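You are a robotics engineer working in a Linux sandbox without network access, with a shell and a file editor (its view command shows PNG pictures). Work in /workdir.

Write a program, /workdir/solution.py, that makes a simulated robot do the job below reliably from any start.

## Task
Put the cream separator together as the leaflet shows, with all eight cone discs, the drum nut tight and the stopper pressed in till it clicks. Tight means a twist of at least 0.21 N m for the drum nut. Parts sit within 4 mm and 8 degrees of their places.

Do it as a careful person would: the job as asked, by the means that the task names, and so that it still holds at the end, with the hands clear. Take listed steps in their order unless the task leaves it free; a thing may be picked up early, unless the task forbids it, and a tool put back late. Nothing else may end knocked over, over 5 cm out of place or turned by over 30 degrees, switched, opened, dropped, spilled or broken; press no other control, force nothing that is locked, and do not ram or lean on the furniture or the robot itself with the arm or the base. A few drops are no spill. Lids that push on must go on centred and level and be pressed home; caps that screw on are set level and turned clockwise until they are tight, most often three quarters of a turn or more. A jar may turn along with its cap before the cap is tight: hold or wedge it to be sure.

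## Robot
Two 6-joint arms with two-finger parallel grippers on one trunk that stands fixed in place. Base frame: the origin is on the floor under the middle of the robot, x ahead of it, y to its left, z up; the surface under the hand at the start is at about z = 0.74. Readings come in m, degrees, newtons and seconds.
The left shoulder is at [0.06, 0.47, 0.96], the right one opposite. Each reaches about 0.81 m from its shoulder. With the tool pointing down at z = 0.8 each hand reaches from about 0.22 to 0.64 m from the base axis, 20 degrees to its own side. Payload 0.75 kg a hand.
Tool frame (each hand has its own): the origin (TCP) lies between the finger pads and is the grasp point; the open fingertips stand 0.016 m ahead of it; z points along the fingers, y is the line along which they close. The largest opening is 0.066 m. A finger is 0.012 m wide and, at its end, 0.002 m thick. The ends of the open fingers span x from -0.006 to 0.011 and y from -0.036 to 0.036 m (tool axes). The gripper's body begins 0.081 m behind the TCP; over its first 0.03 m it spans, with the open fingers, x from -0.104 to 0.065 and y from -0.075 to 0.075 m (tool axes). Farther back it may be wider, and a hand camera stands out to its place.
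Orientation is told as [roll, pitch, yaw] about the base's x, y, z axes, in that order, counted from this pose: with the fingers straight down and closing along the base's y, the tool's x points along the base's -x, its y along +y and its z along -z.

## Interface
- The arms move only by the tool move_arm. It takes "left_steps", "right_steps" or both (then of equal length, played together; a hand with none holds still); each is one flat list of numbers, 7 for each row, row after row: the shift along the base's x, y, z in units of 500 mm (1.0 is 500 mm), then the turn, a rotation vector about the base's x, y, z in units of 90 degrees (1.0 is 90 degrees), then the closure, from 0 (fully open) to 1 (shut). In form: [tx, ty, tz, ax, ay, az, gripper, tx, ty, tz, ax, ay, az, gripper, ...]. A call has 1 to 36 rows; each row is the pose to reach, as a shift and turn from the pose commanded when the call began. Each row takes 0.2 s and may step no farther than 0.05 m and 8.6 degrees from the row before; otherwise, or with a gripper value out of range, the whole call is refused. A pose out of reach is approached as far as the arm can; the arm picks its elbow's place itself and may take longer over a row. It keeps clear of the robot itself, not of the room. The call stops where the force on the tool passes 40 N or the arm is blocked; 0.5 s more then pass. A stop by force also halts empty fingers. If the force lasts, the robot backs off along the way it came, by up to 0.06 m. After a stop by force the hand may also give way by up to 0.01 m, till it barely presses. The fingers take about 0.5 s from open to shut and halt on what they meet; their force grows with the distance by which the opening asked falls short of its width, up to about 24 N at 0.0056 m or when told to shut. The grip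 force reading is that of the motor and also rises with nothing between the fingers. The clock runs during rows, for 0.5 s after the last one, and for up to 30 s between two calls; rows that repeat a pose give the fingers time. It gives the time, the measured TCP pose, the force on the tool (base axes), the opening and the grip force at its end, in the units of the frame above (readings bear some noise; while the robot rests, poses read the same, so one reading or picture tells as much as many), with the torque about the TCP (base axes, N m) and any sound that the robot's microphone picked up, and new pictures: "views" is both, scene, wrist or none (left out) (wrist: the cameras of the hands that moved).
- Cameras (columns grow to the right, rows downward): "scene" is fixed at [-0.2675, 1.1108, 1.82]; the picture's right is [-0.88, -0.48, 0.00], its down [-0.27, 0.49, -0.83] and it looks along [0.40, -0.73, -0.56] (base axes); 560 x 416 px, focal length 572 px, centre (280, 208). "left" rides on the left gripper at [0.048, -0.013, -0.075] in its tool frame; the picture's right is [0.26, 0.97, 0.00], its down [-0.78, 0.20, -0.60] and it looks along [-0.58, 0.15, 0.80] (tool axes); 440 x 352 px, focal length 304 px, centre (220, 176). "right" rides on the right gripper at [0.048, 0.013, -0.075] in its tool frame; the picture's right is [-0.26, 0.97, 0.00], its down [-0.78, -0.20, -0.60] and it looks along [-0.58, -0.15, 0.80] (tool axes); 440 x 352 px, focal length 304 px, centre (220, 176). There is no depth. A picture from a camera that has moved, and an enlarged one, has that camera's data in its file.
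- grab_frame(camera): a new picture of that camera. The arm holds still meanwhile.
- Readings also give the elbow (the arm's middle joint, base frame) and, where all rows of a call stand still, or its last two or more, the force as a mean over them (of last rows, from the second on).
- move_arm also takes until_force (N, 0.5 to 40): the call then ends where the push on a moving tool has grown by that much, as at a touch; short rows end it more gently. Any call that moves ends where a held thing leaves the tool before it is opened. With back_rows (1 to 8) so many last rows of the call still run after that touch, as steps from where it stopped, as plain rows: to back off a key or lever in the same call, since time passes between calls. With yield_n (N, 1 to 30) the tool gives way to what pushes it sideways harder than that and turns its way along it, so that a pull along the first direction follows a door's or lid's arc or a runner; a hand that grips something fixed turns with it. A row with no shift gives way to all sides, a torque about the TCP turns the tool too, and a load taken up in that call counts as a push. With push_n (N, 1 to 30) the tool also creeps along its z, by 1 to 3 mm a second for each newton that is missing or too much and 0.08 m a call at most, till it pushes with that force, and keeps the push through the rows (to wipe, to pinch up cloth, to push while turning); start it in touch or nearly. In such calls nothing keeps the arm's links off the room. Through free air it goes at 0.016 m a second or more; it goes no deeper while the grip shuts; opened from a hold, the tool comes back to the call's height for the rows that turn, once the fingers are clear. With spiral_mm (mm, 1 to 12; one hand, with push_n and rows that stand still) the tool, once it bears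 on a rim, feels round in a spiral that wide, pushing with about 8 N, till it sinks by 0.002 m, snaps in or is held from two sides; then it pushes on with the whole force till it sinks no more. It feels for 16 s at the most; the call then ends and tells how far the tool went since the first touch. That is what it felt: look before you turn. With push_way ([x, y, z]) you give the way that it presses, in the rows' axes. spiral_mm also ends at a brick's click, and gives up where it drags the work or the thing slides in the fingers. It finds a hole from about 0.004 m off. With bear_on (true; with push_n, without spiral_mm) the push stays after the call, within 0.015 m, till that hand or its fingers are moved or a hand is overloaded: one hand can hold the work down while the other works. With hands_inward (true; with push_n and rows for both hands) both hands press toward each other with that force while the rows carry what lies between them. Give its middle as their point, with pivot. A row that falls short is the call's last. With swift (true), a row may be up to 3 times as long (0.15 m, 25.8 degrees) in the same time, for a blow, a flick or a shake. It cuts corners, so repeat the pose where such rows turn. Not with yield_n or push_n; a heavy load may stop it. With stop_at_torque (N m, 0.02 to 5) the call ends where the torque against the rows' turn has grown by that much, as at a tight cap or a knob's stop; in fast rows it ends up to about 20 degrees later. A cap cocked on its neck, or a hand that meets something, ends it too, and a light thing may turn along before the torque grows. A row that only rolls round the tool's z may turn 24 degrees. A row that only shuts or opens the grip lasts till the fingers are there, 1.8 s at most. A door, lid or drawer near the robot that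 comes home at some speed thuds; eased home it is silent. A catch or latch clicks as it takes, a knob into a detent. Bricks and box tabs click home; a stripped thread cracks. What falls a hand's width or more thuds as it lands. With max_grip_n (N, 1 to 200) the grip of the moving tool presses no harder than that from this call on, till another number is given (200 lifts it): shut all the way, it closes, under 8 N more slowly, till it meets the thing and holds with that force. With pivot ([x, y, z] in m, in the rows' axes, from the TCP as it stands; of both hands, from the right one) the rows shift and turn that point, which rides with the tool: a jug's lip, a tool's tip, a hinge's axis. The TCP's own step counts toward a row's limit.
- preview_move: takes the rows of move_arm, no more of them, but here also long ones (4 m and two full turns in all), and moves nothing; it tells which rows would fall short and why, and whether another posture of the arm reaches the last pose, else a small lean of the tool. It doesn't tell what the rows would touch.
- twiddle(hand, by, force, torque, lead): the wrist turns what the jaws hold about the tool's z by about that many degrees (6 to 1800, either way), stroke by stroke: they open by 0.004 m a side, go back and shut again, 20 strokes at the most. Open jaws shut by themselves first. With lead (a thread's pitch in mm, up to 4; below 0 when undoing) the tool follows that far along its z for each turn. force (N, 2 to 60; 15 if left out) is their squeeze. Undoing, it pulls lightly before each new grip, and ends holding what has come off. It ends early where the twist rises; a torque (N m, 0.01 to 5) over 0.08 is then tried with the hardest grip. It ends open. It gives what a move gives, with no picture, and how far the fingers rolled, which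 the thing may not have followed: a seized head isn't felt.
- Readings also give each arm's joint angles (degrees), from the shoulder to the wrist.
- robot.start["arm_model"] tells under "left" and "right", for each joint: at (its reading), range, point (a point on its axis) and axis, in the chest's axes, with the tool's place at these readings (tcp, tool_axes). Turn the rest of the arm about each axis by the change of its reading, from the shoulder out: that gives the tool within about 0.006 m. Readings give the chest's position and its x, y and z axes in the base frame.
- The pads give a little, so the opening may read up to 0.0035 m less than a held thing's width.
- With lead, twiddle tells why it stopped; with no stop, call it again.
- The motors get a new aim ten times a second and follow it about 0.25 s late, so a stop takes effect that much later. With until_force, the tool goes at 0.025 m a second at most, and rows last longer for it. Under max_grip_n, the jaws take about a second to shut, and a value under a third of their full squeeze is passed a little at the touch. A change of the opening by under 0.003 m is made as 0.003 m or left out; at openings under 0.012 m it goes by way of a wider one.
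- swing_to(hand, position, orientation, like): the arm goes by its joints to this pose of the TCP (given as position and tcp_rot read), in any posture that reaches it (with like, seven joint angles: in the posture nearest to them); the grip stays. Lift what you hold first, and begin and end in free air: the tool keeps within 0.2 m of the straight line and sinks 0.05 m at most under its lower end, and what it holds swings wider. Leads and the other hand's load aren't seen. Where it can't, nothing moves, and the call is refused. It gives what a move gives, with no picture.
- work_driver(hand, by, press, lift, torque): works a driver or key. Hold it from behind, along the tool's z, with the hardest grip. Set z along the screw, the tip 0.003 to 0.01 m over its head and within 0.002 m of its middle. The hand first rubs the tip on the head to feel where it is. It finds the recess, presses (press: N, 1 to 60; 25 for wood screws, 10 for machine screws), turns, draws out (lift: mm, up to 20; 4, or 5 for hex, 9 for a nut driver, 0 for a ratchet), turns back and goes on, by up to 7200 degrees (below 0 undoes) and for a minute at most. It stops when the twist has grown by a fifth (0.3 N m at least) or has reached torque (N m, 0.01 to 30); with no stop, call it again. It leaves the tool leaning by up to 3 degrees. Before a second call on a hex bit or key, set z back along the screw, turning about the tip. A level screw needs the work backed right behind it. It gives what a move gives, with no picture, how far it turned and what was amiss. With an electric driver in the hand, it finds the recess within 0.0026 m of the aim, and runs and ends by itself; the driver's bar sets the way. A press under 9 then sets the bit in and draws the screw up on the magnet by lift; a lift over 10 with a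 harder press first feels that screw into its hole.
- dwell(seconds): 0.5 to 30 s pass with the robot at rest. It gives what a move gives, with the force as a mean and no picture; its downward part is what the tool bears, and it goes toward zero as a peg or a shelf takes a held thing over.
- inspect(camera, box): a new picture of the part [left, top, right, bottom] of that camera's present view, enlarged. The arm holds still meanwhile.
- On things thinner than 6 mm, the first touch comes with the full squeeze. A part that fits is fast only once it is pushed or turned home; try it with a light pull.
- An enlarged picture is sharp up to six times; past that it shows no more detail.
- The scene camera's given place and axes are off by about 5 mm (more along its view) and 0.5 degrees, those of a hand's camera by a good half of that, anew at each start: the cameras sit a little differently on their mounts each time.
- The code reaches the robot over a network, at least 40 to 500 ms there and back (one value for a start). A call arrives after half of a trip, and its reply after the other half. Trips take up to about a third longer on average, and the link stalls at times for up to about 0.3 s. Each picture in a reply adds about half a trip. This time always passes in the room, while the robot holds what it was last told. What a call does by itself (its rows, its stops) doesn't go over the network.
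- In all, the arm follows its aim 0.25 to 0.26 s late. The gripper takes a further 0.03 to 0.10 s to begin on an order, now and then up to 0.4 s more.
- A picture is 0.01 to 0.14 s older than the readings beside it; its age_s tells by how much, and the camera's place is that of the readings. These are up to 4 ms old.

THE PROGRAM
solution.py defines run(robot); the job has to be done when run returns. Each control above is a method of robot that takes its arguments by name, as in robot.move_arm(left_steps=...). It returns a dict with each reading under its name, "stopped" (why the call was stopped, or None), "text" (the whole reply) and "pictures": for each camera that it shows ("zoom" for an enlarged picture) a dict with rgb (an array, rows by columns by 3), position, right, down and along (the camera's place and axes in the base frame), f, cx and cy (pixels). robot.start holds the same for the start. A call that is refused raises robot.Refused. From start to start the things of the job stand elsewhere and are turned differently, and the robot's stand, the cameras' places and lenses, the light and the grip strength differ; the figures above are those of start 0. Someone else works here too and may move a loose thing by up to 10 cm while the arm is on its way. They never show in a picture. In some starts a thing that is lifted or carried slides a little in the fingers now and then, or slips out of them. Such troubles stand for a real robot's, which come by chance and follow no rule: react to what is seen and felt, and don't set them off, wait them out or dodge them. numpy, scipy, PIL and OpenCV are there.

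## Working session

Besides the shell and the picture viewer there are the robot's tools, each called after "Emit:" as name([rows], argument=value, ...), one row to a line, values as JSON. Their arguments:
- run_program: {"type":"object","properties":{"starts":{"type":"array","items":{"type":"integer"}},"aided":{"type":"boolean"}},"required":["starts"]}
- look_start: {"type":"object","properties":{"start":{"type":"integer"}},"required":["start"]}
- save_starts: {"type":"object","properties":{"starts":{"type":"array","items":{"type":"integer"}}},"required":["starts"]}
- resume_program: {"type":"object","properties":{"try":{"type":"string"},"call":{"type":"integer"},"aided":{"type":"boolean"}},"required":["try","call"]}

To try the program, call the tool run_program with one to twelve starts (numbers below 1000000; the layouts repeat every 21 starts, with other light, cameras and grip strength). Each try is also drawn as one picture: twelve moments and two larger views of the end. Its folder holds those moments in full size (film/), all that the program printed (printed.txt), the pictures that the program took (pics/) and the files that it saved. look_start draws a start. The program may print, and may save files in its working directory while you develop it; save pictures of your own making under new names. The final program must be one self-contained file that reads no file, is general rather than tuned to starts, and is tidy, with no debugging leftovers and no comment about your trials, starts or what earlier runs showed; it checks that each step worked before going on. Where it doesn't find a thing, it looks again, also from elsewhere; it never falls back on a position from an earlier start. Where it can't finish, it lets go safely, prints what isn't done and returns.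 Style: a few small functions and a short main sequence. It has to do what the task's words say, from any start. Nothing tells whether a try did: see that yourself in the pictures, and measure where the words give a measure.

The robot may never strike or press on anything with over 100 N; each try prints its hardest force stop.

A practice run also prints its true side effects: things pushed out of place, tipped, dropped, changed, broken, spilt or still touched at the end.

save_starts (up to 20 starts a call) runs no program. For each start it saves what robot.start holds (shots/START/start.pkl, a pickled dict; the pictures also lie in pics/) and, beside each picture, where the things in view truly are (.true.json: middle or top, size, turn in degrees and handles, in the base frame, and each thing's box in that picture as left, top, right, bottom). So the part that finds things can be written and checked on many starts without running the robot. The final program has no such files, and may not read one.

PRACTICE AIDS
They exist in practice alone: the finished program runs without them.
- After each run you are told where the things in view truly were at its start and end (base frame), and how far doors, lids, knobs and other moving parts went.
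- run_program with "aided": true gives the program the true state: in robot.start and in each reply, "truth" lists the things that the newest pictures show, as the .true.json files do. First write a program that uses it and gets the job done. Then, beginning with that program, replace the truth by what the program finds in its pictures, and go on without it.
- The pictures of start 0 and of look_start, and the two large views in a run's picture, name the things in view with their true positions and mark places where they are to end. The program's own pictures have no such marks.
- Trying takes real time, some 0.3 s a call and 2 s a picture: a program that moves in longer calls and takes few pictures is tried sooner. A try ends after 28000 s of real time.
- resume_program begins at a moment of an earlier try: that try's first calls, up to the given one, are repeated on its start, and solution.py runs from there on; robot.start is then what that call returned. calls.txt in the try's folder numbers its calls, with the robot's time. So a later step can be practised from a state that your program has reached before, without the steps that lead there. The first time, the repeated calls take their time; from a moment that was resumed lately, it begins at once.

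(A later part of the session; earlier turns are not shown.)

```bash
cd /workdir && cat src/f_plan.py src/g_bench.py
```

```text
# ---------------------------------------------------------------- keeping clear

def brick(*spans):
    return solid(np.array(list(itertools.product(*spans))) * MM)


HAND = [brick((-25, 25), (-75, 75), (-100, -76)), brick((20, 68), (-30, 30), (-100, -65)),
        brick((-106, -20), (-30, 30), (-145, -95)), brick((-32, 32), (-35, 35), (-235, -95))]
PLATFORM = np.array([[x, y, 0.84] for x in (0.177, 0.15, 0.12, 0.09) for y in np.arange(-0.9, 0.9, 0.015)])


def distances(bodies, points):
    return np.array([(planes[:, :3] @ points.T + planes[:, 3:]).max(axis=0).min(initial=0.1) for _, planes in bodies])


def room(arm, joints, gap, points, load=(), own=np.zeros((0, 3))):
    """How far the fingers and their load, and how far hand and forearm are from the points and the table."""
    _, places, tool = chain(joints + arm.belief.mean[arm.zero], arm.shoulder)
    points = apply(inverse(tool), np.vstack([points, own]))
    foreign = np.arange(len(points)) < len(points) - len(own)
    sizes = np.einsum("ij,ij->i", points, points)
    tips = distances(fingers(round(gap, 3)), points[foreign & (sizes < 0.11 ** 2)])
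    tips = np.concatenate([tips, distances(load, points[sizes < 0.22 ** 2])])
    floor = [apply(tool, corners)[:, 2].min() - TABLE - 10 * MM for corners, _ in HAND]
    body = np.minimum(distances(HAND, points[(sizes < 0.27 ** 2) & (points[:, 2] < -0.03)]), floor)
    wrist, elbow = apply(inverse(tool), places[[3, 2]])
    far = points[points[:, 2] < -0.08] - wrist
    along = np.clip(far @ (elbow - wrist) / 0.3 ** 2, 0, 1)
    forearm = np.linalg.norm(far - np.outer(along, elbow - wrist), axis=1).min(initial=0.2) - 0.05
    return tips, np.append(body, forearm)


def clearance(arm, joints, gap, points, load=()):
    return min(part.min() for part in room(arm, joints, gap, points, load))


def strain(joints):
    """A cost that grows towards the joints' limits."""
    slack = np.minimum(joints - LOWEST, HIGHEST - joints)
    return np.sum((3 * DEG / (slack + 2 * DEG)) ** 2) + 0.1 * joints[3] ** 2 + 0.02 / joints[4] ** 2 if slack.min() > 0 else np.inf


def crowding(tips, body):
    """A cost that grows as the hand nears things."""
    if tips[:2].min() < -1 * MM or tips[2:].min() < 2 * MM or body.min() < 3 * MM:
        return np.inf
    return np.sum((3 * MM / (tips + 3 * MM)) ** 2) + np.sum((12 * MM / body) ** 2)


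def route(arm, goal, points, load=()):
    """Rows to the goal that keep clear: the lowest way over everything."""
    space = functools.partial(clearance, arm, gap=arm.gap, points=points, load=load)
    ends = [(arm.tool(joints)[:3, 3], space(joints) - 4 * MM) for joints in (arm.joints, goal)]

    def shortfall(joints):
        here = arm.tool(joints)[:3, 3]
        needed = min(28 * MM, *(gap + 0.2 * np.linalg.norm(here - end) for end, gap in ends))
        return max(needed - space(joints), needed + TABLE - here[2], 0)

    best, least = None, np.inf
    for level in [0, *np.arange(min(end[2] for end, _ in ends) + 0.04, 1.3, 0.04)]:
        stops = [arm.joints] + [arm.raised(end, level) for end in (arm.joints, goal) if arm.tool(end)[2, 3] < level]
        rows = [row for start, end in zip(stops, stops[1:] + [goal]) for row in arm.sweep(start, end)]
        worst = max(shortfall(row) for row in rows) + np.any(np.array(stops[1:] + [goal]) > HIGHEST + 3 * DEG)
        if worst < least:
            best, least = rows, worst
        if least == 0:
            break
    return best


# ---------------------------------------------------------------- choosing a hold

TILTS = np.array([-55, -48, -40, -30, -20, -10, 0, 10, 20, 30, 38, 45, 50, 55]) * DEG
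AZIMUTHS = np.arange(0, 360, 12) * DEG


def hand_on(kind, tilt, side, azimuth):
    """The tool's pose from the foot of a part that it holds; side tells which wall a pinch takes."""
    radius, height = kind.grip[:2]
    return (frame(rotation=turn(azimuth * Z)) @ frame((0, side * radius, height), pointing(0, tilt))
            @ frame(-pinch(kind)))


def opening(kind):
    return min(kind.grip[3] + 16 * MM, FULL_GAP)


def hold_costs(arm, kind, stance, lift, gap, points, slant=0.0):
    """The cost of each hold (tilt, side, azimuth) on a part that stands like that and is lifted off its place."""
    costs = np.full((len(TILTS), 2, len(AZIMUTHS)), np.inf)
    own = apply(stance, kind.skin[np.hypot(*kind.skin[:, :2].T) < kind.radius + MM])
    points = points[np.linalg.norm(points - stance[:3, 3], axis=1) < 0.55]
    for (i, tilt), (j, side), (k, azimuth) in itertools.product(
            enumerate(TILTS + slant), enumerate((1, -1) if kind.grip[0] else (1,)), enumerate(AZIMUTHS)):
        pose = stance @ hand_on(kind, tilt, side, azimuth)
        if within_limits(solve(pose, arm.shoulder) + [0, 0, 8 * DEG, 0, 0, 0]):
            low, high = arm.joints_for(pose), arm.joints_for(nudged(pose, lift * Z))
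            tip_unseen = kind.height > 5 * kind.radius and tilt > 15 * DEG
            cost = max(strain(low), strain(high)) + 0.4 * tilt ** 2 + 0.02 * low[5] ** 2 + tip_unseen
            if cost < np.inf:
                costs[i, j, k] = cost + crowding(*room(arm, low, gap, points, own=own))
    return costs


def best_hold(taking, putting, turned=None, pipe=None):
    """The least cost of taking and putting, with its tilt, side and both azimuths.

    The hand keeps away from a pipe that points that way, and turns by as much as the part is to be turned.
    """
    if pipe is not None:
        taking = np.where(np.abs(wrap(AZIMUTHS + np.array([[90], [-90]]) * DEG - pipe)) < 30 * DEG, np.inf, taking)
    total = taking[..., :, None] + putting[..., None, :]
    if turned is not None:
        total = np.where(np.abs(wrap(AZIMUTHS - AZIMUTHS[:, None] - turned)) > AZIMUTHS[1] * 0.51, np.inf, total)
    i, j, take, put = np.unravel_index(total.argmin(), total.shape)
    return total.min(), TILTS[i], (1, -1)[j], AZIMUTHS[take], AZIMUTHS[put]


# ---------------------------------------------------------------- the bench

SURVEY = {"right": [(70, 0.24, -15), (44, 0.24, -15), (18, 0.24, -15), (-8, 0.24, -15), (-34, 0.24, -15),
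                    (-28, 0.5, 0), (-6, 0.5, 0), (16, 0.5, 0), (38, 0.5, 0), (60, 0.5, 0),
                    (45, 0.57, 30, 150), (20, 0.57, 30, 150), (-5, 0.57, 30, 150)],
          "left": [(-15, 0.24, -15), (-42, 0.24, -15), (-70, 0.24, -15), (-70, 0.5, 0), (-50, 0.5, 0), (-30, 0.5, 0),
                   (-10, 0.5, 0), (-25, 0.55, 30, -150), (-50, 0.55, 30, -150)]}
BOARD = 12 * MM
PARKED = {"right": (-30, 0.25, 0), "left": (20, 0.25, 0)}
LOOSE = ["bowl", "skim milk spout", "cream spout", "float chamber", "drum base", "drum hood", "sealing ring",
         "disc carrier", "necked disc", *["cone disc"] * 8, "float", "stopper", "drum nut"]


def posture(arm, waist, radius, tilt, roll=0):
    """Joint readings with the tool well over the table, at a radius from the shoulder."""
    position = arm.shoulder + radius * heading(waist * DEG) + 0.07 * Z
    return solve(frame(position, pointing(waist * DEG, tilt * DEG)), arm.shoulder) + [0, 0, 0, 0, 0, roll * DEG]


class Bench:
    """The two arms and what they know of the table."""

    def __init__(self, robot):
        self.belief = Filter()
        self.right, self.left = self.arms = [Arm(robot, name, self.belief) for name in ("right", "left")]
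        self.things, self.stack = [], []

    def named(self, name):
        return [thing for thing in self.things if thing.name == name and thing not in self.stack]

    def points(self, without=None):
        skins = [thing.skin() for thing in self.things if thing is not without and not thing.holder]
        return np.vstack([PLATFORM, *skins])

    def go(self, arm, goal):
        """Takes an arm to these joint readings, with the other one out of its way."""
        other = self.left if arm is self.right else self.right
        parked = posture(other, *PARKED[other.name])
        for mover, joints in ((other, parked), (arm, goal)):
            if mover is arm or np.abs(mover.joints - joints).max() > 15 * DEG:
                load = [solid(apply(thing.local(), thing.kind.skin[::3])) for thing in self.things
                        if thing.holder is mover]
                if not any(mover.play(route(mover, joints, self.points(), load)) for _ in range(3)):
                    raise Trouble(f"the {mover.name} arm does not reach")

    def park(self):
        """Opens the hands and takes them away from the work."""
        for arm in self.arms:
            with contextlib.suppress(Trouble):
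                arm.grip(FULL_GAP)
                self.go(arm, posture(arm, *PARKED[arm.name]))

    def picture(self, arm):
        arm.stay(views="wrist")
        return View(arm, arm.reply["pictures"][arm.name])

    def measure(self, view, thing, least=0.4):
        """Fits a thing in a view and learns from the fit if it is a good one."""
        fit = Fit(view, thing, self.things)
        if fit.good(least):
            fit.accept()
        return fit

    def look(self, arm, thing, shift, spin):
        """Takes a picture, brings all in it up to date, and tells whether a thing is there.

        It may have moved by shift (mm) and spin (degrees), and is sought further off before it is given up.
        """
        view = self.picture(arm)
        for other in self.things:
            if other is not thing and other.kind.rims and not other.holder and view.faces(other):
                fit = self.measure(view, other, 0.5)
                other.missed = fit.support < 0.12 if fit.size > 250 else other.missed
        thing.doubt(np.multiply(shift, 0.3), np.multiply(spin, 0.3))
        base, results = thing.base, []
        for factor in (1, 3.5):
            seek(view, thing, self.things, np.multiply(shift, factor), np.multiply(spin, factor))
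            results.append((Fit(view, thing, self.things), thing.base))
            if results[-1][0].good(0.5):
                break
            thing.base = base
        fit, found = results[-1] if results[-1][0].clarity() > 1.2 * results[0][0].clarity() else results[0]
        thing.base, thing.missed = found if fit.good(0.3) else base, False
        if fit.good(0.3):
            fit.accept()
        return fit.good(0.3)

    def calibrate(self, arm, views):
        """Finds how the camera sits on the hand from where it shows the fingers."""
        still = np.median([view.rgb for view in views], axis=0).astype(np.uint8)
        view = View(arm, dict(arm.reply["pictures"][arm.name], rgb=still))
        view.fingers = []
        for side in (1, -1, 1, -1):
            finger = Thing("finger", np.eye(4), self.belief)
            finger.holder, finger.rods = arm, finger_rods(arm.gap, side)
            self.measure(view, finger)

    def tour(self, arm, aside=0):
        views, points = [], self.points()
        for waist, *rest in SURVEY[arm.name]:
            joints = posture(arm, waist - aside * arm.side, *rest)
            if clearance(arm, joints, FULL_GAP, points) < 22 * MM:
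                continue
            self.go(arm, joints)
            views.append(self.picture(arm))
        return views

    def survey(self):
        """Finds all parts; for one that is not in the pictures it goes round again, a little to the side."""
        views = []
        for arm in self.arms:
            views += self.tour(arm)
            self.calibrate(arm, [view for view in views if view.arm is arm])
        for name in ["housing"] + LOOSE:
            thing = Thing(name, np.eye(4), self.belief)
            if not self.find(thing, views, [thing.kind.rest]):
                views += [view for arm in self.arms for view in self.tour(arm, 10)]
                if not self.find(thing, views, [thing.kind.rest]):
                    raise Trouble(f"the {name} was not found")
        self.stack = self.named("housing")

    def viewpoints(self, arm, point, distance):
        """Clear postures that show a point from about so far, each unlike the ones before it."""
        points, options = self.points(), []
        for tilt, azimuth, factor in itertools.product(TILTS[2:], AZIMUTHS[::2], (0.8, 1, 1.3, 1.7)):
            rotation = pointing(azimuth, tilt)
            sight = rotation @ unit(np.array([-0.4, -0.08 * arm.side, 0.9]))
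            pose = frame(point - factor * distance * sight - rotation @ arm.lens[:3, 3], rotation)
            joints = solve(pose, arm.shoulder) - arm.belief.mean[arm.zero]
            cost = abs(factor - 1) + 3 * (sight[2] + 0.85) ** 2 + 0.3 * np.abs(joints - arm.joints).sum()
            options.append((cost + strain(joints), sight, joints))
        sights = []
        for cost, sight, joints in sorted(options, key=lambda option: option[0]):
            if cost < np.inf and all(sight @ other < np.cos(22 * DEG) for other in sights):
                if clearance(arm, joints, FULL_GAP, points) > 22 * MM:
                    sights.append(sight)
                    yield joints

    def nearest_arm(self, point):
        return min(self.arms, key=lambda arm: np.linalg.norm(point - arm.shoulder))

    def inspect(self, thing, shift=(2.5, 2.5, 4), spin=(6, 6, 3)):
        """Looks at a thing from nearby, and tells whether it is about where it should be."""
        arm = self.nearest_arm(thing.place())
        for joints in itertools.islice(self.viewpoints(arm, thing.place() + 0.7 * thing.kind.height * Z, 0.2), 3):
            self.go(arm, joints)
            if self.look(arm, thing, shift, spin):
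                return True
        return False

    def search(self, thing):
        """Looks for a thing that is not where it was: round about first, then all over the table."""
        point, views = np.append(thing.place()[:2], TABLE), []
        near = self.nearest_arm(point)
        for joints in itertools.islice(self.viewpoints(near, point, 0.3), 4):
            self.go(near, joints)
            views.append(self.picture(near))
        for arm, aside in ((None, 0), *itertools.product(self.arms, (0, 10))):
            views += self.tour(arm, aside) if arm else []
            if self.find(thing, views, {thing.kind.rest, 0, BOARD}) and self.inspect(thing, (3, 3, 3), (3, 3, 3)):
                return
        raise Trouble(f"the {thing.name} was not found")

    def guesses(self, thing, views, level, count=8):
        """Distinct free places where the views may show a thing, the likeliest first."""
        found, chosen, kind = [], [], thing.kind
        taken = [(other.place()[:2], other.kind.radius) for other in self.things if other.kind.paint]
        for view in views:
            for score, place in peaks(view, kind, TABLE + level):
                thing.base = frame(place)
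                if (all(np.hypot(*(place[:2] - at)) > radius + kind.radius - 10 * MM for at, radius in taken)
                        and view.shows(place + circle(*kind.profile[kind.rims[0]], 12), self.things).any()):
                    found.append((score * (0.3 + view.painted(thing, ())), place, view))
        for _, place, view in sorted(found, key=lambda guess: -guess[0]):
            if len(chosen) < count and all(np.linalg.norm(place - other) > 15 * MM for other, _ in chosen):
                chosen.append((place, view))
        return chosen

    def stand_under(self, thing):
        """The stand that a thing is on, by its level: a known one or a new one."""
        if not thing.kind.stand or abs(thing.level() - thing.kind.rest) > 4 * MM:
            return None
        stand = Thing(thing.kind.stand, frame([*thing.place()[:2], TABLE]), Filter())
        return next((other for other in self.named(stand.name) if np.linalg.norm(other.place() - stand.place()) < 0.02), stand)

    def likeness(self, thing, place, view, views):
        """How well all views bear out that a thing stands at the place where one of them seems to show it."""
        thing.suppose(frame(place), (4, 4, 0.5))
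        others = [*self.things, self.stand_under(thing)]
        fits = [Fit(other, thing, others) for other in views if other.faces(thing)]
        support = sum(fit.support * fit.size for fit in fits) / (sum(fit.size for fit in fits) + 30)
        return support * (0.5 + 0.5 * view.painted(thing, self.things))

    def find(self, thing, views, levels):
        """Searches the views for a thing at these levels and, if it is there, adds it to what is known."""
        self.things = [other for other in self.things if other is not thing]
        thing.suppose(np.eye(4), (0, 0, 0))
        thing.rods = []
        rated = [(self.likeness(thing, *guess, views), *guess)
                 for level in levels for guess in self.guesses(thing, views, level)]
        likeness, place, first = max(rated, key=lambda guess: guess[0], default=(0, None, None))
        if likeness < 0.3:
            return False
        thing.suppose(frame(place), (20, 20, 0.5))
        thing.stand = self.stand_under(thing)
        new = [thing] + [thing.stand] * (thing.stand not in [None, *self.things])
        self.things += new
        views = [view for view in views if view.faces(thing) and view is not first]
        self.measure(first, thing)
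        self.measure_all(views, thing)
        for stand in new[1:]:
            stand.belief, stand.slots = self.belief, self.belief.add(np.zeros(6))
            stand.suppose(frame([*thing.place()[:2], TABLE]), (1.5, 1.5, 0.5))
        for part in new:
            if part.kind.rods:
                self.orient(part, [first, *views])
        return True

    def measure_all(self, views, thing):
        """Learns from several views of a thing, the clearest first."""
        clarity = {view: Fit(view, thing, self.things).clarity() for view in views}
        while clarity:
            fit = Fit(max(clarity, key=clarity.get), thing, self.things)
            clarity[fit.view] = fit.clarity()
            if clarity[fit.view] == max(clarity.values()) and clarity.pop(fit.view) > 0.15 and fit.good():
                fit.accept()

    def orient(self, thing, views):
        """Finds how a thing with straight edges or a pipe is turned."""
        def merit(yaw):
            thing.base, total = frame(place, turn(yaw * Z)), 0
            for view in views:
                points, steps = view.outline(thing, (), functools.partial(rod_edges, thing.kind.rods))
                if len(points):
                    pixels, normals, lengths = view.normals(points, steps, view.camera())
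                    total += lengths @ (view.agreement(pixels[:, None] + NEARBY, normals).max(axis=1) - 0.3)
            return total

        place, thing.rods = thing.place(), thing.kind.rods
        thing.suppose(frame(place), (0, 0, 0))
        thing.suppose(frame(place, turn(max(np.arange(0, 360, 3) * DEG, key=merit) * Z)), (1, 1, 0.3), (0.2, 0.2, 3))
        self.measure_all(views, thing)
```

```bash
cd /workdir && cat src/h_plan.py src/i_work.py src/j_job.py
```

```text
# ---------------------------------------------------------------- planning a move

@dataclass
class Place:
    """Where a part is to go: onto the axis of another. Heights are those of the part's foot over the table."""
    anchor: Thing
    seat: float
    top: float = 0          # of what it has to clear on the way there
    entry: float = 0        # where the close fit begins
    release: float = 0      # where it is let go, if the fingers do not follow it to its seat
    yaw: float = None       # of its pipe
    twist: float = 0        # by how much the hand has to turn it there
    slant: float = 0        # by how much it is tipped to go in with one edge first
    fasten: object = None   # what makes it fast

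    def at(self, level):
        pose = self.anchor.pose()
        return pose[:3, 3] + pose[:3, 2] * (TABLE + level - pose[2, 3])

    def aside(self, thing):
        return np.linalg.norm(thing.place() - self.at(thing.level()))

    def has(self, thing):
        """Whether a thing is at this place, if not yet in it."""
        return self.aside(thing) < 15 * MM and self.seat - 5 * MM < thing.level() < max(self.top, self.seat) + 15 * MM

    def seats(self, thing):
        turned = 0 if self.yaw is None else abs(wrap(thing.yaw() - self.yaw))
        return self.aside(thing) < 3.5 * MM and abs(thing.highest() - self.seat) < 4.5 * MM and turned < 5 * DEG


@dataclass
class Hold:
    """How an arm takes a part to a place."""
    cost: float
    tilt: float
    side: int
    taking: float
    putting: float
    arm: Arm
    place: Place


HOVER, EASY, HARD = 22 * MM, 5, 7


def headroom(kind):
    """How far over its grip the hand has its fingertips well clear of a part."""
    return kind.height - kind.grip[1] + kind.grip[2] + HOVER


def mark(point):
    return Thing("mark", frame([*point[:2], TABLE]), Filter())


def place_on(stand, kind):
    return Place(stand, kind.rest, stand.kind.height, stand.kind.height - 16 * MM if stand.name == "peg" else stand.kind.height)


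def taking_costs(bench, thing, stance=None):
    """For each arm, the costs of the holds on a thing where it is."""
    stance, points = thing.stance() if stance is None else stance, bench.points(without=thing)
    return {arm: hold_costs(arm, thing.kind, stance, headroom(thing.kind), opening(thing.kind), points)
            for arm in bench.arms}


def putting_costs(bench, thing, place):
    """For each arm, the costs of the holds on a thing at a place."""
    kind, low, points = thing.kind, place.release or place.seat, bench.points(without=thing)
    lift, gap = max(place.top + HOVER - low, headroom(kind)), min(kind.grip[3] + 8 * MM, FULL_GAP)
    costs = {arm: hold_costs(arm, kind, frame(place.at(low)), lift, gap, points, place.slant) for arm in bench.arms}
    return {arm: np.max([np.roll(cost, shift, axis=2) for shift in range(round(place.twist / AZIMUTHS[1]) + 1)], axis=0)
            for arm, cost in costs.items()}


def cheapest(holds):
    return min(holds, key=lambda hold: hold.cost, default=Hold(np.inf, *[None] * 6))


def either_arm(taking, putting, place, pipe=None, turned=None):
    turned = turned if pipe is None else place.yaw - pipe
    return cheapest(Hold(*best_hold(taking[arm], putting[arm], turned, pipe), arm, place) for arm in taking)


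def resting_places(bench, thing, count=4):
    """Free places to put a thing down, within the best reach of the arms."""
    def awkward(point):
        reach = [np.hypot(*(point - arm.shoulder)[:2]) for arm in bench.arms]
        return max(reach) if thing.place()[1] > bench.stack[0].place()[1] else abs(reach[0] - 0.42)

    if thing.kind.stand:
        taken = [other.stand for other in bench.things if other is not thing]
        stands = [stand for stand in bench.named(thing.kind.stand) if stand not in taken]
        return [place_on(stand, thing.kind) for stand in sorted(stands, key=lambda stand: awkward(stand.place()))[:count]]
    points, spots = bench.points(without=thing)[::3, :2], []
    width = np.hypot(*thing.kind.skin[:, :2].T).max()
    grid = [np.array([x, y, TABLE]) for x in np.arange(0.28, 0.57, 0.02) for y in np.arange(-0.75, 0.35, 0.02)]
    free = [(np.linalg.norm(points - spot[:2], axis=1).min() - width, spot) for spot in grid]
    for _, spot in sorted(((awkward(spot) - 2 * min(gap, 0.09), spot) for gap, spot in free if gap > 0.04),
                          key=lambda option: option[0]):
        if len(spots) < count and all(np.linalg.norm(spot - other) > 0.05 for other in spots):
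            spots.append(spot)
    return [Place(mark(spot), 0) for spot in spots]


def relay(bench, later, thing, place):
    """The best hold for putting a thing down where it can be taken on to its place when the bench is as it is later."""
    pipe, holds = None if place.yaw is None else thing.yaw(), []
    taking, putting = taking_costs(bench, thing), putting_costs(later, thing, place)
    for stop in resting_places(bench, thing):
        resting, retaking = putting_costs(bench, thing, stop), taking_costs(later, thing, frame(stop.at(stop.seat)))
        for stop.yaw in [None] if pipe is None else AZIMUTHS:
            holds.append(either_arm(taking, resting, dataclasses.replace(stop), pipe))
            holds[-1].cost += 3 + either_arm(retaking, putting, place, stop.yaw).cost
    return cheapest(holds)


def plan(bench, thing, place):
    """The best hold for taking a thing to its place or, if there is no easy one, to a place on the way there."""
    pipe, turned = None if place.yaw is None else thing.yaw(), 0 if place.has(thing) else None
    direct = either_arm(taking_costs(bench, thing), putting_costs(bench, thing, place), place, pipe, turned)
    return direct if direct.cost < EASY else cheapest([direct, relay(bench, bench, thing, place)])


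def plan_push(bench, later, thing, rod):
    """The best hold on the stopper for pushing a thing to where it can be taken later, and that push."""
    def free(start, way, radius):
        return all(np.linalg.norm(points - (start + part * way)[:2], axis=1).min() > radius + 6 * MM
                   for part in (0.25, 0.5, 0.75, 1))

    radius, level = next(low for low, high in zip(thing.kind.profile, thing.kind.profile[1:])
                         if low[0] == high[0] and high[1] - low[1] > 10 * MM)
    points, centre, options = bench.points(without=thing)[:, :2], thing.place(), []
    taking = taking_costs(bench, rod)
    for direction in map(heading, AZIMUTHS[::2]):
        start = centre - (radius + 13 * MM) * direction
        for length in np.array([35, 60, 90, 120]) * MM:
            goal, way = centre + length * direction, (min(length, 60 * MM) + 7 * MM) * direction
            if goal[0] > max(centre[0], 0.68) or not free(start, way, 6 * MM) or not free(centre, goal - centre, thing.kind.radius):
                break
            onward = min(costs.min() for costs in taking_costs(later, thing, frame(goal)).values())
            if onward < HARD:
                places = [Place(mark(point), level + 4 * MM, thing.kind.height) for point in (start, start + way)]
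                first, last = (putting_costs(bench, rod, place) for place in places)
                hold = either_arm(taking, {arm: np.maximum(first[arm], last[arm]) for arm in first}, places[0])
                hold.cost += onward + 50 * length
                options.append((hold, way))
    return min(options, key=lambda option: option[0].cost, default=(cheapest([]), None))


# ---------------------------------------------------------------- handling

STAGE = 12 * MM
PECKS = [0 * X] * 2 + [radius * MM * heading(2.4 * i) for i, radius in enumerate(np.linspace(1, 3, 10))]


def take(bench, thing, hold):
    """Grips a thing."""
    def grasp(height=0.0):
        pose = thing.stance() @ hand_on(kind, hold.tilt, hold.side, hold.taking)
        tips = apply(pose, np.vstack([finger_section(kind.grip[3], side, 0) for side in (1, -1)]))
        return nudged(pose, (height + max(TABLE - tips[:, 2].min(), 0)) * Z)

    def check(shift):
        if not bench.look(arm, thing, shift, (0.5, 0.5, 3)):
            raise Trouble(f"the {thing.name} is not where it was")

    arm, kind = hold.arm, thing.kind
    arm.grip(FULL_GAP)
    bench.go(arm, arm.joints_for(grasp(headroom(kind))))
    check((4, 4, 0.5))
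    arm.closure = 1 - opening(kind) / FULL_GAP
    for height in (headroom(kind) - HOVER + 5 * MM, 0):
        arm.straight(grasp(height), step=8 * MM)
        arm.settle(grasp(height), (PAD, 0, TIP), 1 * MM, 2 * MM)
    check((2, 2, 0.5))
    arm.settle(grasp(), (PAD, 0, TIP), 1 * MM, 0.8 * MM)
    arm.grip(0)
    if abs(arm.gap - kind.grip[3] + 1.2 * MM) > min(3 * MM, 0.45 * kind.grip[3]):
        raise Trouble(f"the fingers missed the {thing.name}")
    centred = grasp() @ nudged(np.eye(4), (inverse(grasp()) @ arm.tool())[:3, 3] * [1, 0, 1])
    thing.suppose(inverse(frame(centred[:3, 3], arm.tool()[:3, :3])) @ thing.pose(), (0.7, 0.5, 0.7), (1, 1, 1), arm)


def measure_held(bench, thing):
    if thing.holder.gap < 0.4 * thing.kind.grip[3]:
        raise Trouble(f"the {thing.name} has slipped out")
    bench.look(thing.holder, thing, (1.5, 0.6, 2.5), (2.5, 4, 6 if thing.kind.grip[0] else 2))


def tool_for(thing, hold, level, offset=0 * X):
    """The tool's pose that has the held thing upright over its place, with the foot at this level."""
    local = thing.local()
    rotation = hand_on(thing.kind, hold.tilt, hold.side, hold.putting)[:3, :3]
    rotation = turn(np.cross(rotation @ local[:3, 2], Z)) @ rotation
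    if hold.place.yaw is not None:
        rotation = turn((hold.place.yaw - bearing(rotation @ local[:3, 0])) * Z) @ rotation
    rotation = turn(hold.place.slant * heading(hold.putting - np.pi / 2)) @ rotation
    return frame(hold.place.at(level) + offset - rotation @ local[:3, 3], rotation)


def twist(thing, hold, angle, level, **options):
    """Turns the held thing clockwise about its axis, aiming its foot at a level."""
    path, rows = [], max(round(abs(angle) / (5 * DEG)), 1)
    for _ in range(rows):
        hold.putting -= angle / rows
        path.append(hold.arm.joints_for(tool_for(thing, hold, level)))
    hold.arm.play(path, touching=True, **options)


def descend(thing, hold, goal, offset=0 * X, press=0.0):
    """Lets a held thing down to a level in short stages, or till it catches."""
    arm = hold.arm
    while thing.level() > goal + 2 * MM:
        arm.settle(tool_for(thing, hold, thing.level(), offset), thing.local()[:3, 3], upward=3 * MM, tries=2)
        level = thing.level()
        aim = max(level - STAGE, goal - press)
        arm.straight(tool_for(thing, hold, aim, offset), step=4 * MM)
        if level - thing.level() < 0.3 * (level - aim):
            return


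def bring(bench, thing, hold):
    """Lifts a gripped thing and carries it to just over where its close fit begins."""
    arm, place = hold.arm, hold.place
    if place.has(thing):
        arm.straight(tool_for(thing, hold, thing.highest() + 1 * MM + thing.kind.radius * place.slant), step=3 * MM)
        return
    around = [other.level() + other.kind.height for other in bench.things
              if other is not thing and np.linalg.norm((other.place() - thing.place())[:2]) < 0.03]
    arm.rise(arm.tool()[2, 3] + max([thing.level(), *around]) - thing.level() + HOVER)
    thing.stand = None
    measure_held(bench, thing)
    bench.go(arm, arm.joints_for(tool_for(thing, hold, place.top + HOVER)))
    measure_held(bench, thing)
    arm.straight(tool_for(thing, hold, place.top + 4 * MM + 0.5 * thing.kind.radius * place.slant), step=6 * MM)
    descend(thing, hold, max(place.entry, place.seat) + 3 * MM)


def lower(bench, thing, hold):
    """Lets a held thing down into its place. Where it catches, it is lifted a little and tried again just beside."""
    arm, place = hold.arm, hold.place
    goal = place.release or place.seat
    for offset in PECKS:
        measure_held(bench, thing)
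        arm.settle(tool_for(thing, hold, thing.level(), offset), thing.local()[:3, 3], 0.5 * MM, 2.5 * MM, tries=6)
        descend(thing, hold, goal, offset, (1 if place.release else 4) * MM)
        if place.twist and not place.fasten:
            find_key(thing, hold)
        arm.ease()
        measure_held(bench, thing)
        if thing.highest() < goal + 4.5 * MM:
            return
        arm.straight(tool_for(thing, hold, thing.highest() + 4 * MM, offset), step=4 * MM)
    raise Trouble(f"the {thing.name} does not go into its place")


def nest(bench, thing, hold):
    """Dips the ring's low edge into the drum base and draws it up against the wall, which centres it."""
    arm, place, uphill = hold.arm, hold.place, heading(hold.putting)
    measure_held(bench, thing)
    for shift, level in ((3, thing.level()), (3, place.release), (-4.5, place.release)):
        arm.straight(tool_for(thing, hold, level, shift * MM * uphill), step=3 * MM)
        arm.settle(tool_for(thing, hold, level, shift * MM * uphill), pinch(thing.kind), 0.7 * MM, 1 * MM, tries=3)


def find_key(thing, hold):
    """Turns the drum base on the square spindle till it drops."""
    start, seat = hold.putting, hold.place.seat
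    while thing.level() > seat + 4 * MM and start - hold.putting < hold.place.twist:
        twist(thing, hold, 16 * DEG, seat)
    if thing.level() > seat + 4 * MM:
        twist(thing, hold, hold.putting - start, hold.place.top + 4 * MM)
    elif hold.putting != start:
        twist(thing, hold, -8 * DEG, seat - 5 * MM)


def tighten(bench, thing, hold):
    """Screws the nut down stroke by stroke till, down on the hood, it stops the hand twice or the fingers only slip."""
    arm, place, start, stops, down = hold.arm, hold.place, hold.putting, 0, 0
    for _ in range(50):
        twist(thing, hold, place.twist, max(thing.level() - 3 * MM, place.seat - 2 * MM), stop_at_torque=0.27)
        level = thing.level()
        stops += bool(arm.reply["stopped"]) and level < place.seat + 2 * MM
        down += level < place.seat + 1 * MM
        if stops == 2 or down == 14:
            return
        hold.putting += wrap(bearing(arm.tool()[:3, 1]) - np.pi / 2 - hold.putting)
        arm.straight(tool_for(thing, hold, level + 0.5 * MM), touching=True)
        arm.grip(arm.gap + 11 * MM)
        twist(thing, hold, hold.putting - start, level)
        arm.settle(tool_for(thing, hold, level), thing.local()[:3, 3], upward=0.8 * MM)
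        arm.grip(0)
        bench.look(arm, thing, (1, 0.5, 2), (1, 1, 1))
    raise Trouble("the drum nut does not get tight")


def press(bench, thing, hold):
    """Pushes the stopper down, harder each time, till it clicks."""
    arm = hold.arm
    for force in (10, 16, 22, 30):
        arm.stay(8, push_n=force, push_way=[0, 0, -1])
        if "click" in arm.reply["text"]:
            return
    raise Trouble("the stopper does not click")


def let_go(arm, thing, level):
    """Opens the fingers a little and lifts them to a level before they open fully."""
    arm.ease()
    if arm.closure == 1:
        arm.grip(min(arm.gap + 10 * MM, FULL_GAP))
    thing.suppose(thing.pose(), (0.5, 0.5, 0.5), (0.3, 0.3, 2))
    arm.rise(TABLE + level + 35 * MM)
    arm.grip(FULL_GAP)


def put(bench, thing, hold):
    """Carries a gripped thing to its place, sets it in and lets go."""
    place = hold.place
    bring(bench, thing, hold)
    (nest if place.slant else lower)(bench, thing, hold)
    if place.fasten:
        place.fasten(bench, thing, hold)
    let_go(hold.arm, thing, max(place.top, place.seat + thing.kind.height))
    expect(thing, place)


def expect(thing, place):
    thing.suppose(frame(place.at(place.seat), turn(thing.yaw() * Z)), (0.5, 0.5, 0.5), (0.3, 0.3, 2))
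    thing.stand = place.anchor if place.anchor.name == thing.kind.stand else None


def way_back(thing, hold):
    """The hold that returns a thing to where it is now."""
    place = place_on(thing.stand, thing.kind) if thing.stand else Place(mark(thing.place()), thing.level(), thing.level())
    return dataclasses.replace(hold, place=place, putting=hold.taking)


def move(bench, thing, hold, work=None):
    """Takes a thing to the hold's place, or works with it and puts it back, and tells whether that went as planned.

    Either way the hands are empty afterwards, and the thing has been seen where it then is.
    """
    arm, back, done = hold.arm, way_back(thing, hold), False
    try:
        take(bench, thing, hold)
        if work:
            bring(bench, thing, hold)
            work()
        put(bench, thing, back if work else hold)
        done = True
    except Trouble as trouble:
        print(trouble)
        if thing.holder and arm.gap > 0.4 * thing.kind.grip[3] and not hold.place.has(thing):
            with contextlib.suppress(Trouble):
                put(bench, thing, back)
        let_go(arm, thing, max(arm.tool()[2, 3] - TABLE + 20 * MM, thing.level() + thing.kind.height))
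        below = [place for place in (hold.place, back.place) if place.aside(thing) < 30 * MM]
        expect(thing, [*below, Place(mark(thing.place()), 0)][0])
    seat = thing.level()
    if not bench.inspect(thing) or (thing.level() < seat - 2.3 * MM and not done):
        bench.search(thing)
    return done


def push(bench, later, thing):
    """Pushes a thing that no hand can get at along the table, with the stopper as a rod."""
    def stroke():
        arm, level = hold.arm, hold.place.seat
        arm.settle(tool_for(rod, hold, level), rod.local()[:3, 3], upward=1 * MM)
        arm.straight(tool_for(rod, hold, level, way), step=3 * MM)
        thing.suppose(nudged(thing.pose(), way - 7 * MM * unit(way)), (3, 3, 0.5))
        arm.straight(tool_for(rod, hold, level, way - 6 * MM * unit(way)), step=3 * MM)
        arm.straight(tool_for(rod, hold, hold.place.top + HOVER, way - 6 * MM * unit(way)))

    rod = bench.named("stopper")[0]
    hold, way = plan_push(bench, later, thing, rod)
    if hold.cost == np.inf or rod is thing:
        return False
    move(bench, rod, hold, stroke)
    if not bench.inspect(thing, (6, 6, 0.5), (0.3, 0.3, 10)):
        bench.search(thing)
    return True


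# ---------------------------------------------------------------- the job

@dataclass
class Step:
    """A step of the leaflet, in mm over the table and degrees from the crank's side; the fields are those of a place."""
    name: str
    onto: str
    entry: float
    seat: float
    release: float = 0
    yaw: float = None
    twist: float = 0
    slant: float = 0
    fasten: object = None

    def part(self, bench):
        return min(bench.named(self.name), key=lambda part: np.linalg.norm(part.place() - bench.right.shoulder))

    def place(self, bench):
        anchor = next(part for part in bench.stack if part.name == self.onto)
        top = max(part.level() + part.kind.height for part in bench.stack)
        yaw = None if self.yaw is None else bench.stack[0].yaw() + self.yaw * DEG
        return Place(anchor, self.seat * MM, top, self.entry * MM, self.release * MM, yaw, self.twist * DEG,
                     self.slant * DEG, self.fasten)


DRUM = [Step("drum base", "housing", 122, 110.3, twist=108),
        Step("sealing ring", "drum base", 143, 118, 133.5, slant=20),
        Step("disc carrier", "drum base", 192, 118),
        *[Step("cone disc", "drum base", 163, 122 + 4 * i, max(138, 128 + 4 * i)) for i in range(8)],
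        Step("necked disc", "drum base", 163, 154),
        Step("drum hood", "drum base", 135, 122),
        Step("drum nut", "drum base", 206, 197.5, 201, twist=72, fasten=tighten)]
COVERS = [Step("skim milk spout", "housing", 125, 114, yaw=125),
          Step("cream spout", "skim milk spout", 194, 186, yaw=-125),
          Step("float chamber", "cream spout", 219, 211.7),
          Step("float", "float chamber", 236, 224, 232),
          Step("bowl", "float chamber", 253, 245.5),
          Step("stopper", "bowl", 276, 255, 268, fasten=press)]


def foreseen(bench, steps):
    """The bench as it will be after these steps."""
    later = copy.copy(bench)
    for step in steps:
        part, place = step.part(later), step.place(later)
        seated = Thing(step.name, frame(place.at(place.seat), turn((place.yaw or 0) * Z)), Filter())
        later.things, later.stack = [seated, *(thing for thing in later.things if thing is not part)], [*later.stack, seated]
    return later


def make_way(bench, steps):
    """Moves those parts to better places that would be hard to get at once the stack has grown."""
    for index, step in enumerate(steps):
        thing = step.part(bench)
        for _ in range(0 if thing.kind.stand else 4):
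            later = foreseen(bench, steps[:index])
            if min(costs.min() for costs in taking_costs(later, thing).values()) < HARD:
                break
            hold = relay(bench, later, thing, step.place(later))
            if hold.cost < 2 * HARD:
                move(bench, thing, hold)
            elif not push(bench, later, thing):
                break


def assemble(bench, step):
    """Puts a part in its place, and goes on till it is seen to sit there."""
    for thing in [thing for thing in bench.things if thing.missed and thing not in bench.stack]:
        if not bench.inspect(thing):
            bench.search(thing)
    thing, place, fast = step.part(bench), step.place(bench), not step.fasten
    for _ in range(8):
        hold = plan(bench, thing, place)
        if hold.cost < np.inf:
            fast |= move(bench, thing, hold) and hold.place is place
        elif not place.has(thing) and not push(bench, bench, thing):
            break
        if fast and (place.seats(thing) or place.has(thing) and hold.cost == np.inf):
            bench.stack.append(thing)
            return
    raise Trouble(f"the {thing.name} is not in its place")


def run(robot):
    bench = Bench(robot)
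    try:
        bench.survey()
        for steps in (DRUM, COVERS):
            make_way(bench, steps)
            for step in steps:
                assemble(bench, step)
    except Trouble as trouble:
        print("Not finished:", trouble)
    bench.park()
```

```bash
cd /workdir && cat dev/wrap.py dev/r1.py dev/r7.py dev/mk.sh dev/lg.sh; ls runs | tail -20; ls runs/033_start0 | head -30
```

```text
# ---- development wrapper
import pickle,time,os,sys,io
np.set_printoptions(precision=1,suppress=True,linewidth=200)
_L=open('log.txt','w');_N=[0];_T0=time.time();_VIEWS=[];_B=[None];_SEEN=set()
def log(*a): print(f'[{_N[0]}]',*a,file=_L,flush=True)
TN={'necked top disc':'necked disc','milk float':'float','milk tank':'bowl','tank stopper':'stopper'}
class _Robot:
    def __init__(s,r): s.r=r;s.start=r.start;s.Refused=r.Refused
    def __getattr__(s,n):
        f=getattr(s.r,n)
        def g(**k):
            _N[0]+=1
            try: rep=f(**k)
            except Exception as e:
                log('REFUSED',n,e);raise
            if k.get('push_n'): log('PUSH',k['push_n'],rep['right_position'],rep['right_ft_force'],rep['right_finger_gap'],[t['foot_top_z'] for t in rep.get('truth',[]) if 'stopper' in t['name']])
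            if rep.get('stopped'): log('STOPPED',rep['stopped'])
            for key in rep:
                if 'sound' in key or 'heard' in key: log('SOUND',rep[key])
            t=' | '.join(l for l in rep['text'].split('\n') if l and not l.startswith(('left_','right_','chest','time_s','truth','picture','right joints','left joints')))
            if t not in _SEEN or any(w in t for w in('click','thud','crack','short')): _SEEN.add(t);log('TEXT',t[:400])
            return rep
        return g
class _P(pickle.Pickler):
    def persistent_id(s,o):
        if isinstance(o,_Robot): return ('robot',)
        if isinstance(o,Kind): return ('kind',[n for n,k in KINDS.items() if k is o][0])
        if isinstance(o,type) and o.__name__ in('Bench','Arm','Thing','Filter','Hold','Step','Place','View','Fit'): return ('cls',o.__name__)
    def reducer_override(s,o):
        if type(o).__name__ in('Bench','Arm','Thing','Filter','Hold','Step','Place','View','Fit'):
            d=dict(o.__dict__)
            if 'reply' in d: d['reply']={k:v for k,v in d['reply'].items() if k!='pictures'}
            return object.__new__,(type(o),),d
        return NotImplemented
def _load(f,robot):
    class U(pickle.Unpickler):
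        def persistent_load(s,p): return robot if p[0]=='robot' else KINDS[p[1]] if p[0]=='kind' else globals()[p[1]]
    r=U(open(f,'rb')).load()
    for t in r[0].things: t.__dict__.setdefault('missed',False)
    return r
def checkpoint(bench,tag,extra=None):
    pickle.dump(_SAG,open('sag.pkl','wb'))
    _P(open(f'ck_{tag}.pkl','wb')).dump((bench,_N[0],extra));log('CHECKPOINT',tag,f'{time.time()-_T0:.0f}s')
def _draw(view,things,scale=2):
    im=cv2.resize(view.rgb[...,::-1],None,fx=scale,fy=scale,interpolation=cv2.INTER_CUBIC).copy()
    for t in things:
        if not t.kind.rims or not view.faces(t): continue
        P,_=view.outline(t,things)
        for u in view.project(P,view.camera())[::2]: cv2.circle(im,tuple(int(x) for x in np.round(((u+.5)*scale-.5)*16)),28 if t.holder else 18,(255,255,0) if t.holder else (0,255,0),-1,cv2.LINE_AA,4)
    return im
def _wrap(cls,name):
    def deco(w):
        f=getattr(cls,name) if cls else globals()[name]
        g=lambda *a,**k: w(f,*a,**k)
        if cls: setattr(cls,name,g)
        else: globals()[name]=g
    return deco
def _tilt(R): return np.array([R[0,2],R[1,2]])/DEG
def _rel(bench,t):
    p=t.pose();return f'{t.name} rel {((p[:3,3]-[*bench.stack[0].place()[:2],TABLE])/MM).round(1)} lean {_tilt(p).round(1)}' if bench.stack else ''
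@_wrap(Bench,'measure')
def _(f,b,view,thing,*a,**k):
    fit=f(b,view,thing,*a,**k);_VIEWS.append((thing,fit));return fit
_CUR=[None]
@_wrap(Bench,'picture')
def _(f,b,arm):
    v=f(b,arm);_LV[0]=v
    if DRAW and _CUR[0]: _P(open(f'v_{_N[0]:04d}.pkl','wb')).dump((b,arm,arm.reply['pictures'][arm.name],*_CUR[0]))
    return v
_LV=[None]
@_wrap(Bench,'look')
def _(f,b,arm,thing,*a,**k):
    _VIEWS.clear();_CUR[0]=(thing,a);p0=thing.local();ok=f(b,arm,thing,*a,**k);_CUR[0]=None;view=_LV[0];fit=Fit(view,thing,b.things)
    ch=np.concatenate([thing.local()[:3,3]-p0[:3,3],turn_between(p0,thing.local())])
    log('  look',arm.name[0],'held' if thing.holder else 'free','' if ok else 'BAD',f'sup {fit.support:.2f}/{fit.size:.0f} ch',(ch*[1e3,1e3,1e3,57,57,57]).round(1),_rel(b,thing),'|',' '.join(f'{t.name.split()[-1][:4]}:{x.support:.2f}/{x.size:.0f}/{x.surprise:.0f}' for t,x in _VIEWS if x.size>100 and not x.good(.5)))
    tr=arm.reply.get('truth')
    if tr:
        c=[t for t in tr if TN.get(t['name'],t['name'])==thing.name]
        if c:
            t=min(c,key=lambda t:np.linalg.norm(t['centre']-thing.place()-thing.kind.height/2*Z));log('     truth',t['centre'],t['foot_top_z'],'yaw',t['yaw'],'tilt',t['tilt'],'est',(thing.place()+thing.pose()[:3,2]*thing.kind.height/2).round(4).tolist(),round(thing.yaw()/DEG))
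    if DRAW: cv2.imwrite(f'look_{_N[0]:04d}.jpg',_draw(view,b.things),[1,88])
    return ok
def print(*a,**k):
    if k.get('file') or _L is sys.stdout: return __import__('builtins').print(*a,**k)
    log('TROUBLE',*a)
@_wrap(Bench,'search')
def _(f,b,t): log(' SEARCH',t.name,t.place().round(3).tolist());r=f(b,t);log(' FOUND',t.name,t.place().round(3).tolist());return r
@_wrap(Bench,'likeness')
def _(f,b,t,place,*a):
    r=f(b,t,place,*a)
    if b.stack and r>.2: log('  likeness',place.round(3).tolist(),round(r,2))
    return r
@_wrap(None,'move')
def _(f,b,t,h,*a):
    log(' MOVE',t.name,t.place().round(3).tolist(),h.arm.name,f'cost {h.cost:.1f} tilt {h.tilt/DEG:.0f} side {h.side} az {h.taking/DEG:.0f} {h.putting/DEG:.0f} to {h.place.anchor.name} {h.place.anchor.place()[:2].round(3).tolist()}');r=f(b,t,h,*a)
    log(' MOVED',r,_rel(b,t),f'yaw {(t.yaw()-b.stack[0].yaw())/DEG:.0f} aside {h.place.aside(t)/MM:.1f} over {(t.highest()-h.place.seat)/MM:.1f}');return r
@_wrap(Arm,'settle')
def _(f,arm,pose,point=(0,0,0),*a,**k):
    e=lambda: (apply(arm.tool(),np.array(point))-apply(pose,np.array(point)))/MM
    e0=e();n=_N[0];r=f(arm,pose,point,*a,**k);log('  settle',e0,'->',e(),'rot',turn_between(pose,arm.tool())/DEG,'calls',_N[0]-n,'F',arm.reply[arm.name+'_ft_force']);return r
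@_wrap(Arm,'straight')
def _(f,arm,pose,*a,**k):
    r=f(arm,pose,*a,**k);log('  straight to z',round((pose[2,3]-TABLE)/MM,1),'err',(arm.tool()[:3,3]-pose[:3,3])/MM,'F',arm.reply[arm.name+'_ft_force'],'gap',round(arm.gap/MM,1),_held(arm));return r
@_wrap(Arm,'grip')
def _(f,arm,gap,*a,**k):
    p=arm.tool()[:3,3];r=f(arm,gap,*a,**k);log('  grip',round(gap/MM,1),'->',round(arm.gap/MM,1),arm.reply[arm.name+'_finger_force'],'moved',(arm.tool()[:3,3]-p)/MM);return r
@_wrap(Bench,'go')
def _(f,b,arm,goal,*a,**k):
    t=time.time();r=f(b,arm,goal,*a,**k);log('  go',arm.name,(goal/DEG).round(),'err',(arm.tool()[:3,3]-arm.tool(goal)[:3,3])/MM,f'{time.time()-t:.1f}s');return r
def _held(arm):
    return ' '.join(f'foot {t.level()/MM:.1f}' for t in (_B[0].things if _B[0] else []) if t.holder is arm)
@_wrap(None,'twist')
def _(f,thing,hold,*a,**k):
    r=f(thing,hold,*a,**k);arm=hold.arm;log('  twist az',round(hold.putting/DEG),'got',round(bearing(-arm.tool()[:3,0])/DEG),_held(arm),'F',arm.reply[arm.name+'_ft_force'],'M',arm.reply[arm.name+'_moment']);return r
_SAG=[]
@_wrap(Arm,'play')
def _(f,arm,path,*a,**k):
    j0=arm.joints;r=f(arm,path,*a,**k);_SAG.append((arm.name,arm.aim,arm.joints,path[-1]-path[max(-4,-len(path))],path[-1]-j0));return r
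STEPS=DRUM+COVERS
def devstart(robot):
    robot=_Robot(robot)
    if RESUME:
        bench,_N[0],extra=_load(RESUME,robot)
        pass
    else: bench,extra=Bench(robot),None
    _B[0]=bench
    return bench,extra
@_wrap(Bench,'tour')
def _(f,b,arm,*a):
    vs=f(b,arm,*a);_TOUR.extend((arm.name,v.joints,v.pic) for v in vs);pickle.dump((arm.robot.start,_TOUR),open('tour.pkl','wb'));return vs
_TOUR=[]
@_wrap(View,'__init__')
def _(f,v,arm,picture): f(v,arm,picture);v.pic=picture
def run(robot):
    bench,first=devstart(robot)
    try:
        if first is None:
            bench.survey();first=FIRST
            for t in bench.things: log(t.name,t.place().round(4).tolist(),round(bearing(t.pose()[:3,0])/DEG))
        for i in range(first,LAST):
            checkpoint(bench,i,i);log('STEP',i,STEPS[i].name)
            if i in (0,14): make_way(bench,COVERS if i else DRUM)
            assemble(bench,STEPS[i])
        checkpoint(bench,LAST,LAST);log('ALL DONE')
    except Trouble as e: log('GAVE UP',e)
    bench.park()
_po=Step.place
def _pl(s,bench):
    p=_po(s,bench);p.top=max(p.top,0.209);return p
Step.place=_pl
def run(robot):
    bench,first=devstart(robot)
    try:
        if first is None:
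            bench.survey();first=FIRST
            for t in bench.things: log(t.name,t.place().round(4).tolist(),round(bearing(t.pose()[:3,0])/DEG))
        for i in range(first,LAST):
            checkpoint(bench,i,i);log('STEP',i,STEPS[i].name)
            if i in (0,14): make_way(bench,COVERS if i else DRUM)
            assemble(bench,STEPS[i])
        checkpoint(bench,LAST,LAST);log('ALL DONE')
    except Trouble as e: log('GAVE UP',e)
    bench.park()
#!/bin/bash
# mk.sh runfile LAST [try tag]
cd /workdir
{ cat src/*.py; echo; echo "DRAW=${DRAW:-True};LAST=$2;FIRST=${FIRST:-0}"; if [ -n "$3" ]; then echo "RESUME='$(ls -d /workdir/runs/$3*)/ck_$4.pkl'"; else echo "RESUME=None"; fi; cat dev/wrap.py dev/$1.py; } > solution.py
python3 -m py_compile solution.py
[ -n "$3" ] && grep -h "CHECKPOINT $4 " runs/$3*/log.txt; ls -d runs/$3* | tail -1
#!/bin/bash
# lg.sh try [from-step] : compact log
f=$(ls -d /workdir/runs/$1*)/log.txt
sed -n "/STEP ${2:-[0-9]*} /,\$p" $f | grep -v "settle\|  go \|grip 66" | sed -e 's/ F \[[^]]*\]//' -e 's/  */ /g' -e 's/\[ /[/g' -e 's/ \]/]/g' | cut -c1-${3:-175}
028_start30
028_start31
028_start32
029_start33
029_start34
029_start35
029_start36
029_start37
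029_start38
029_start39
029_start40
030_start0
031_start0
031_start28
031_start29
031_start4
032_start4
033_start0
033_start29
033_start4
calls.txt
ck_14.pkl
ck_15.pkl
ck_16.pkl
ck_17.pkl
ck_18.pkl
ck_19.pkl
film
film.png
log.txt
look_0050.jpg
look_0053.jpg
look_0056.jpg
look_0058.jpg
look_0077.jpg
look_0088.jpg
look_0094.jpg
look_0097.jpg
look_0101.jpg
look_0109.jpg
look_0113.jpg
look_0119.jpg
look_0122.jpg
look_0134.jpg
look_0142.jpg
look_0145.jpg
look_0150.jpg
look_0156.jpg
look_0162.jpg
look_0165.jpg
```

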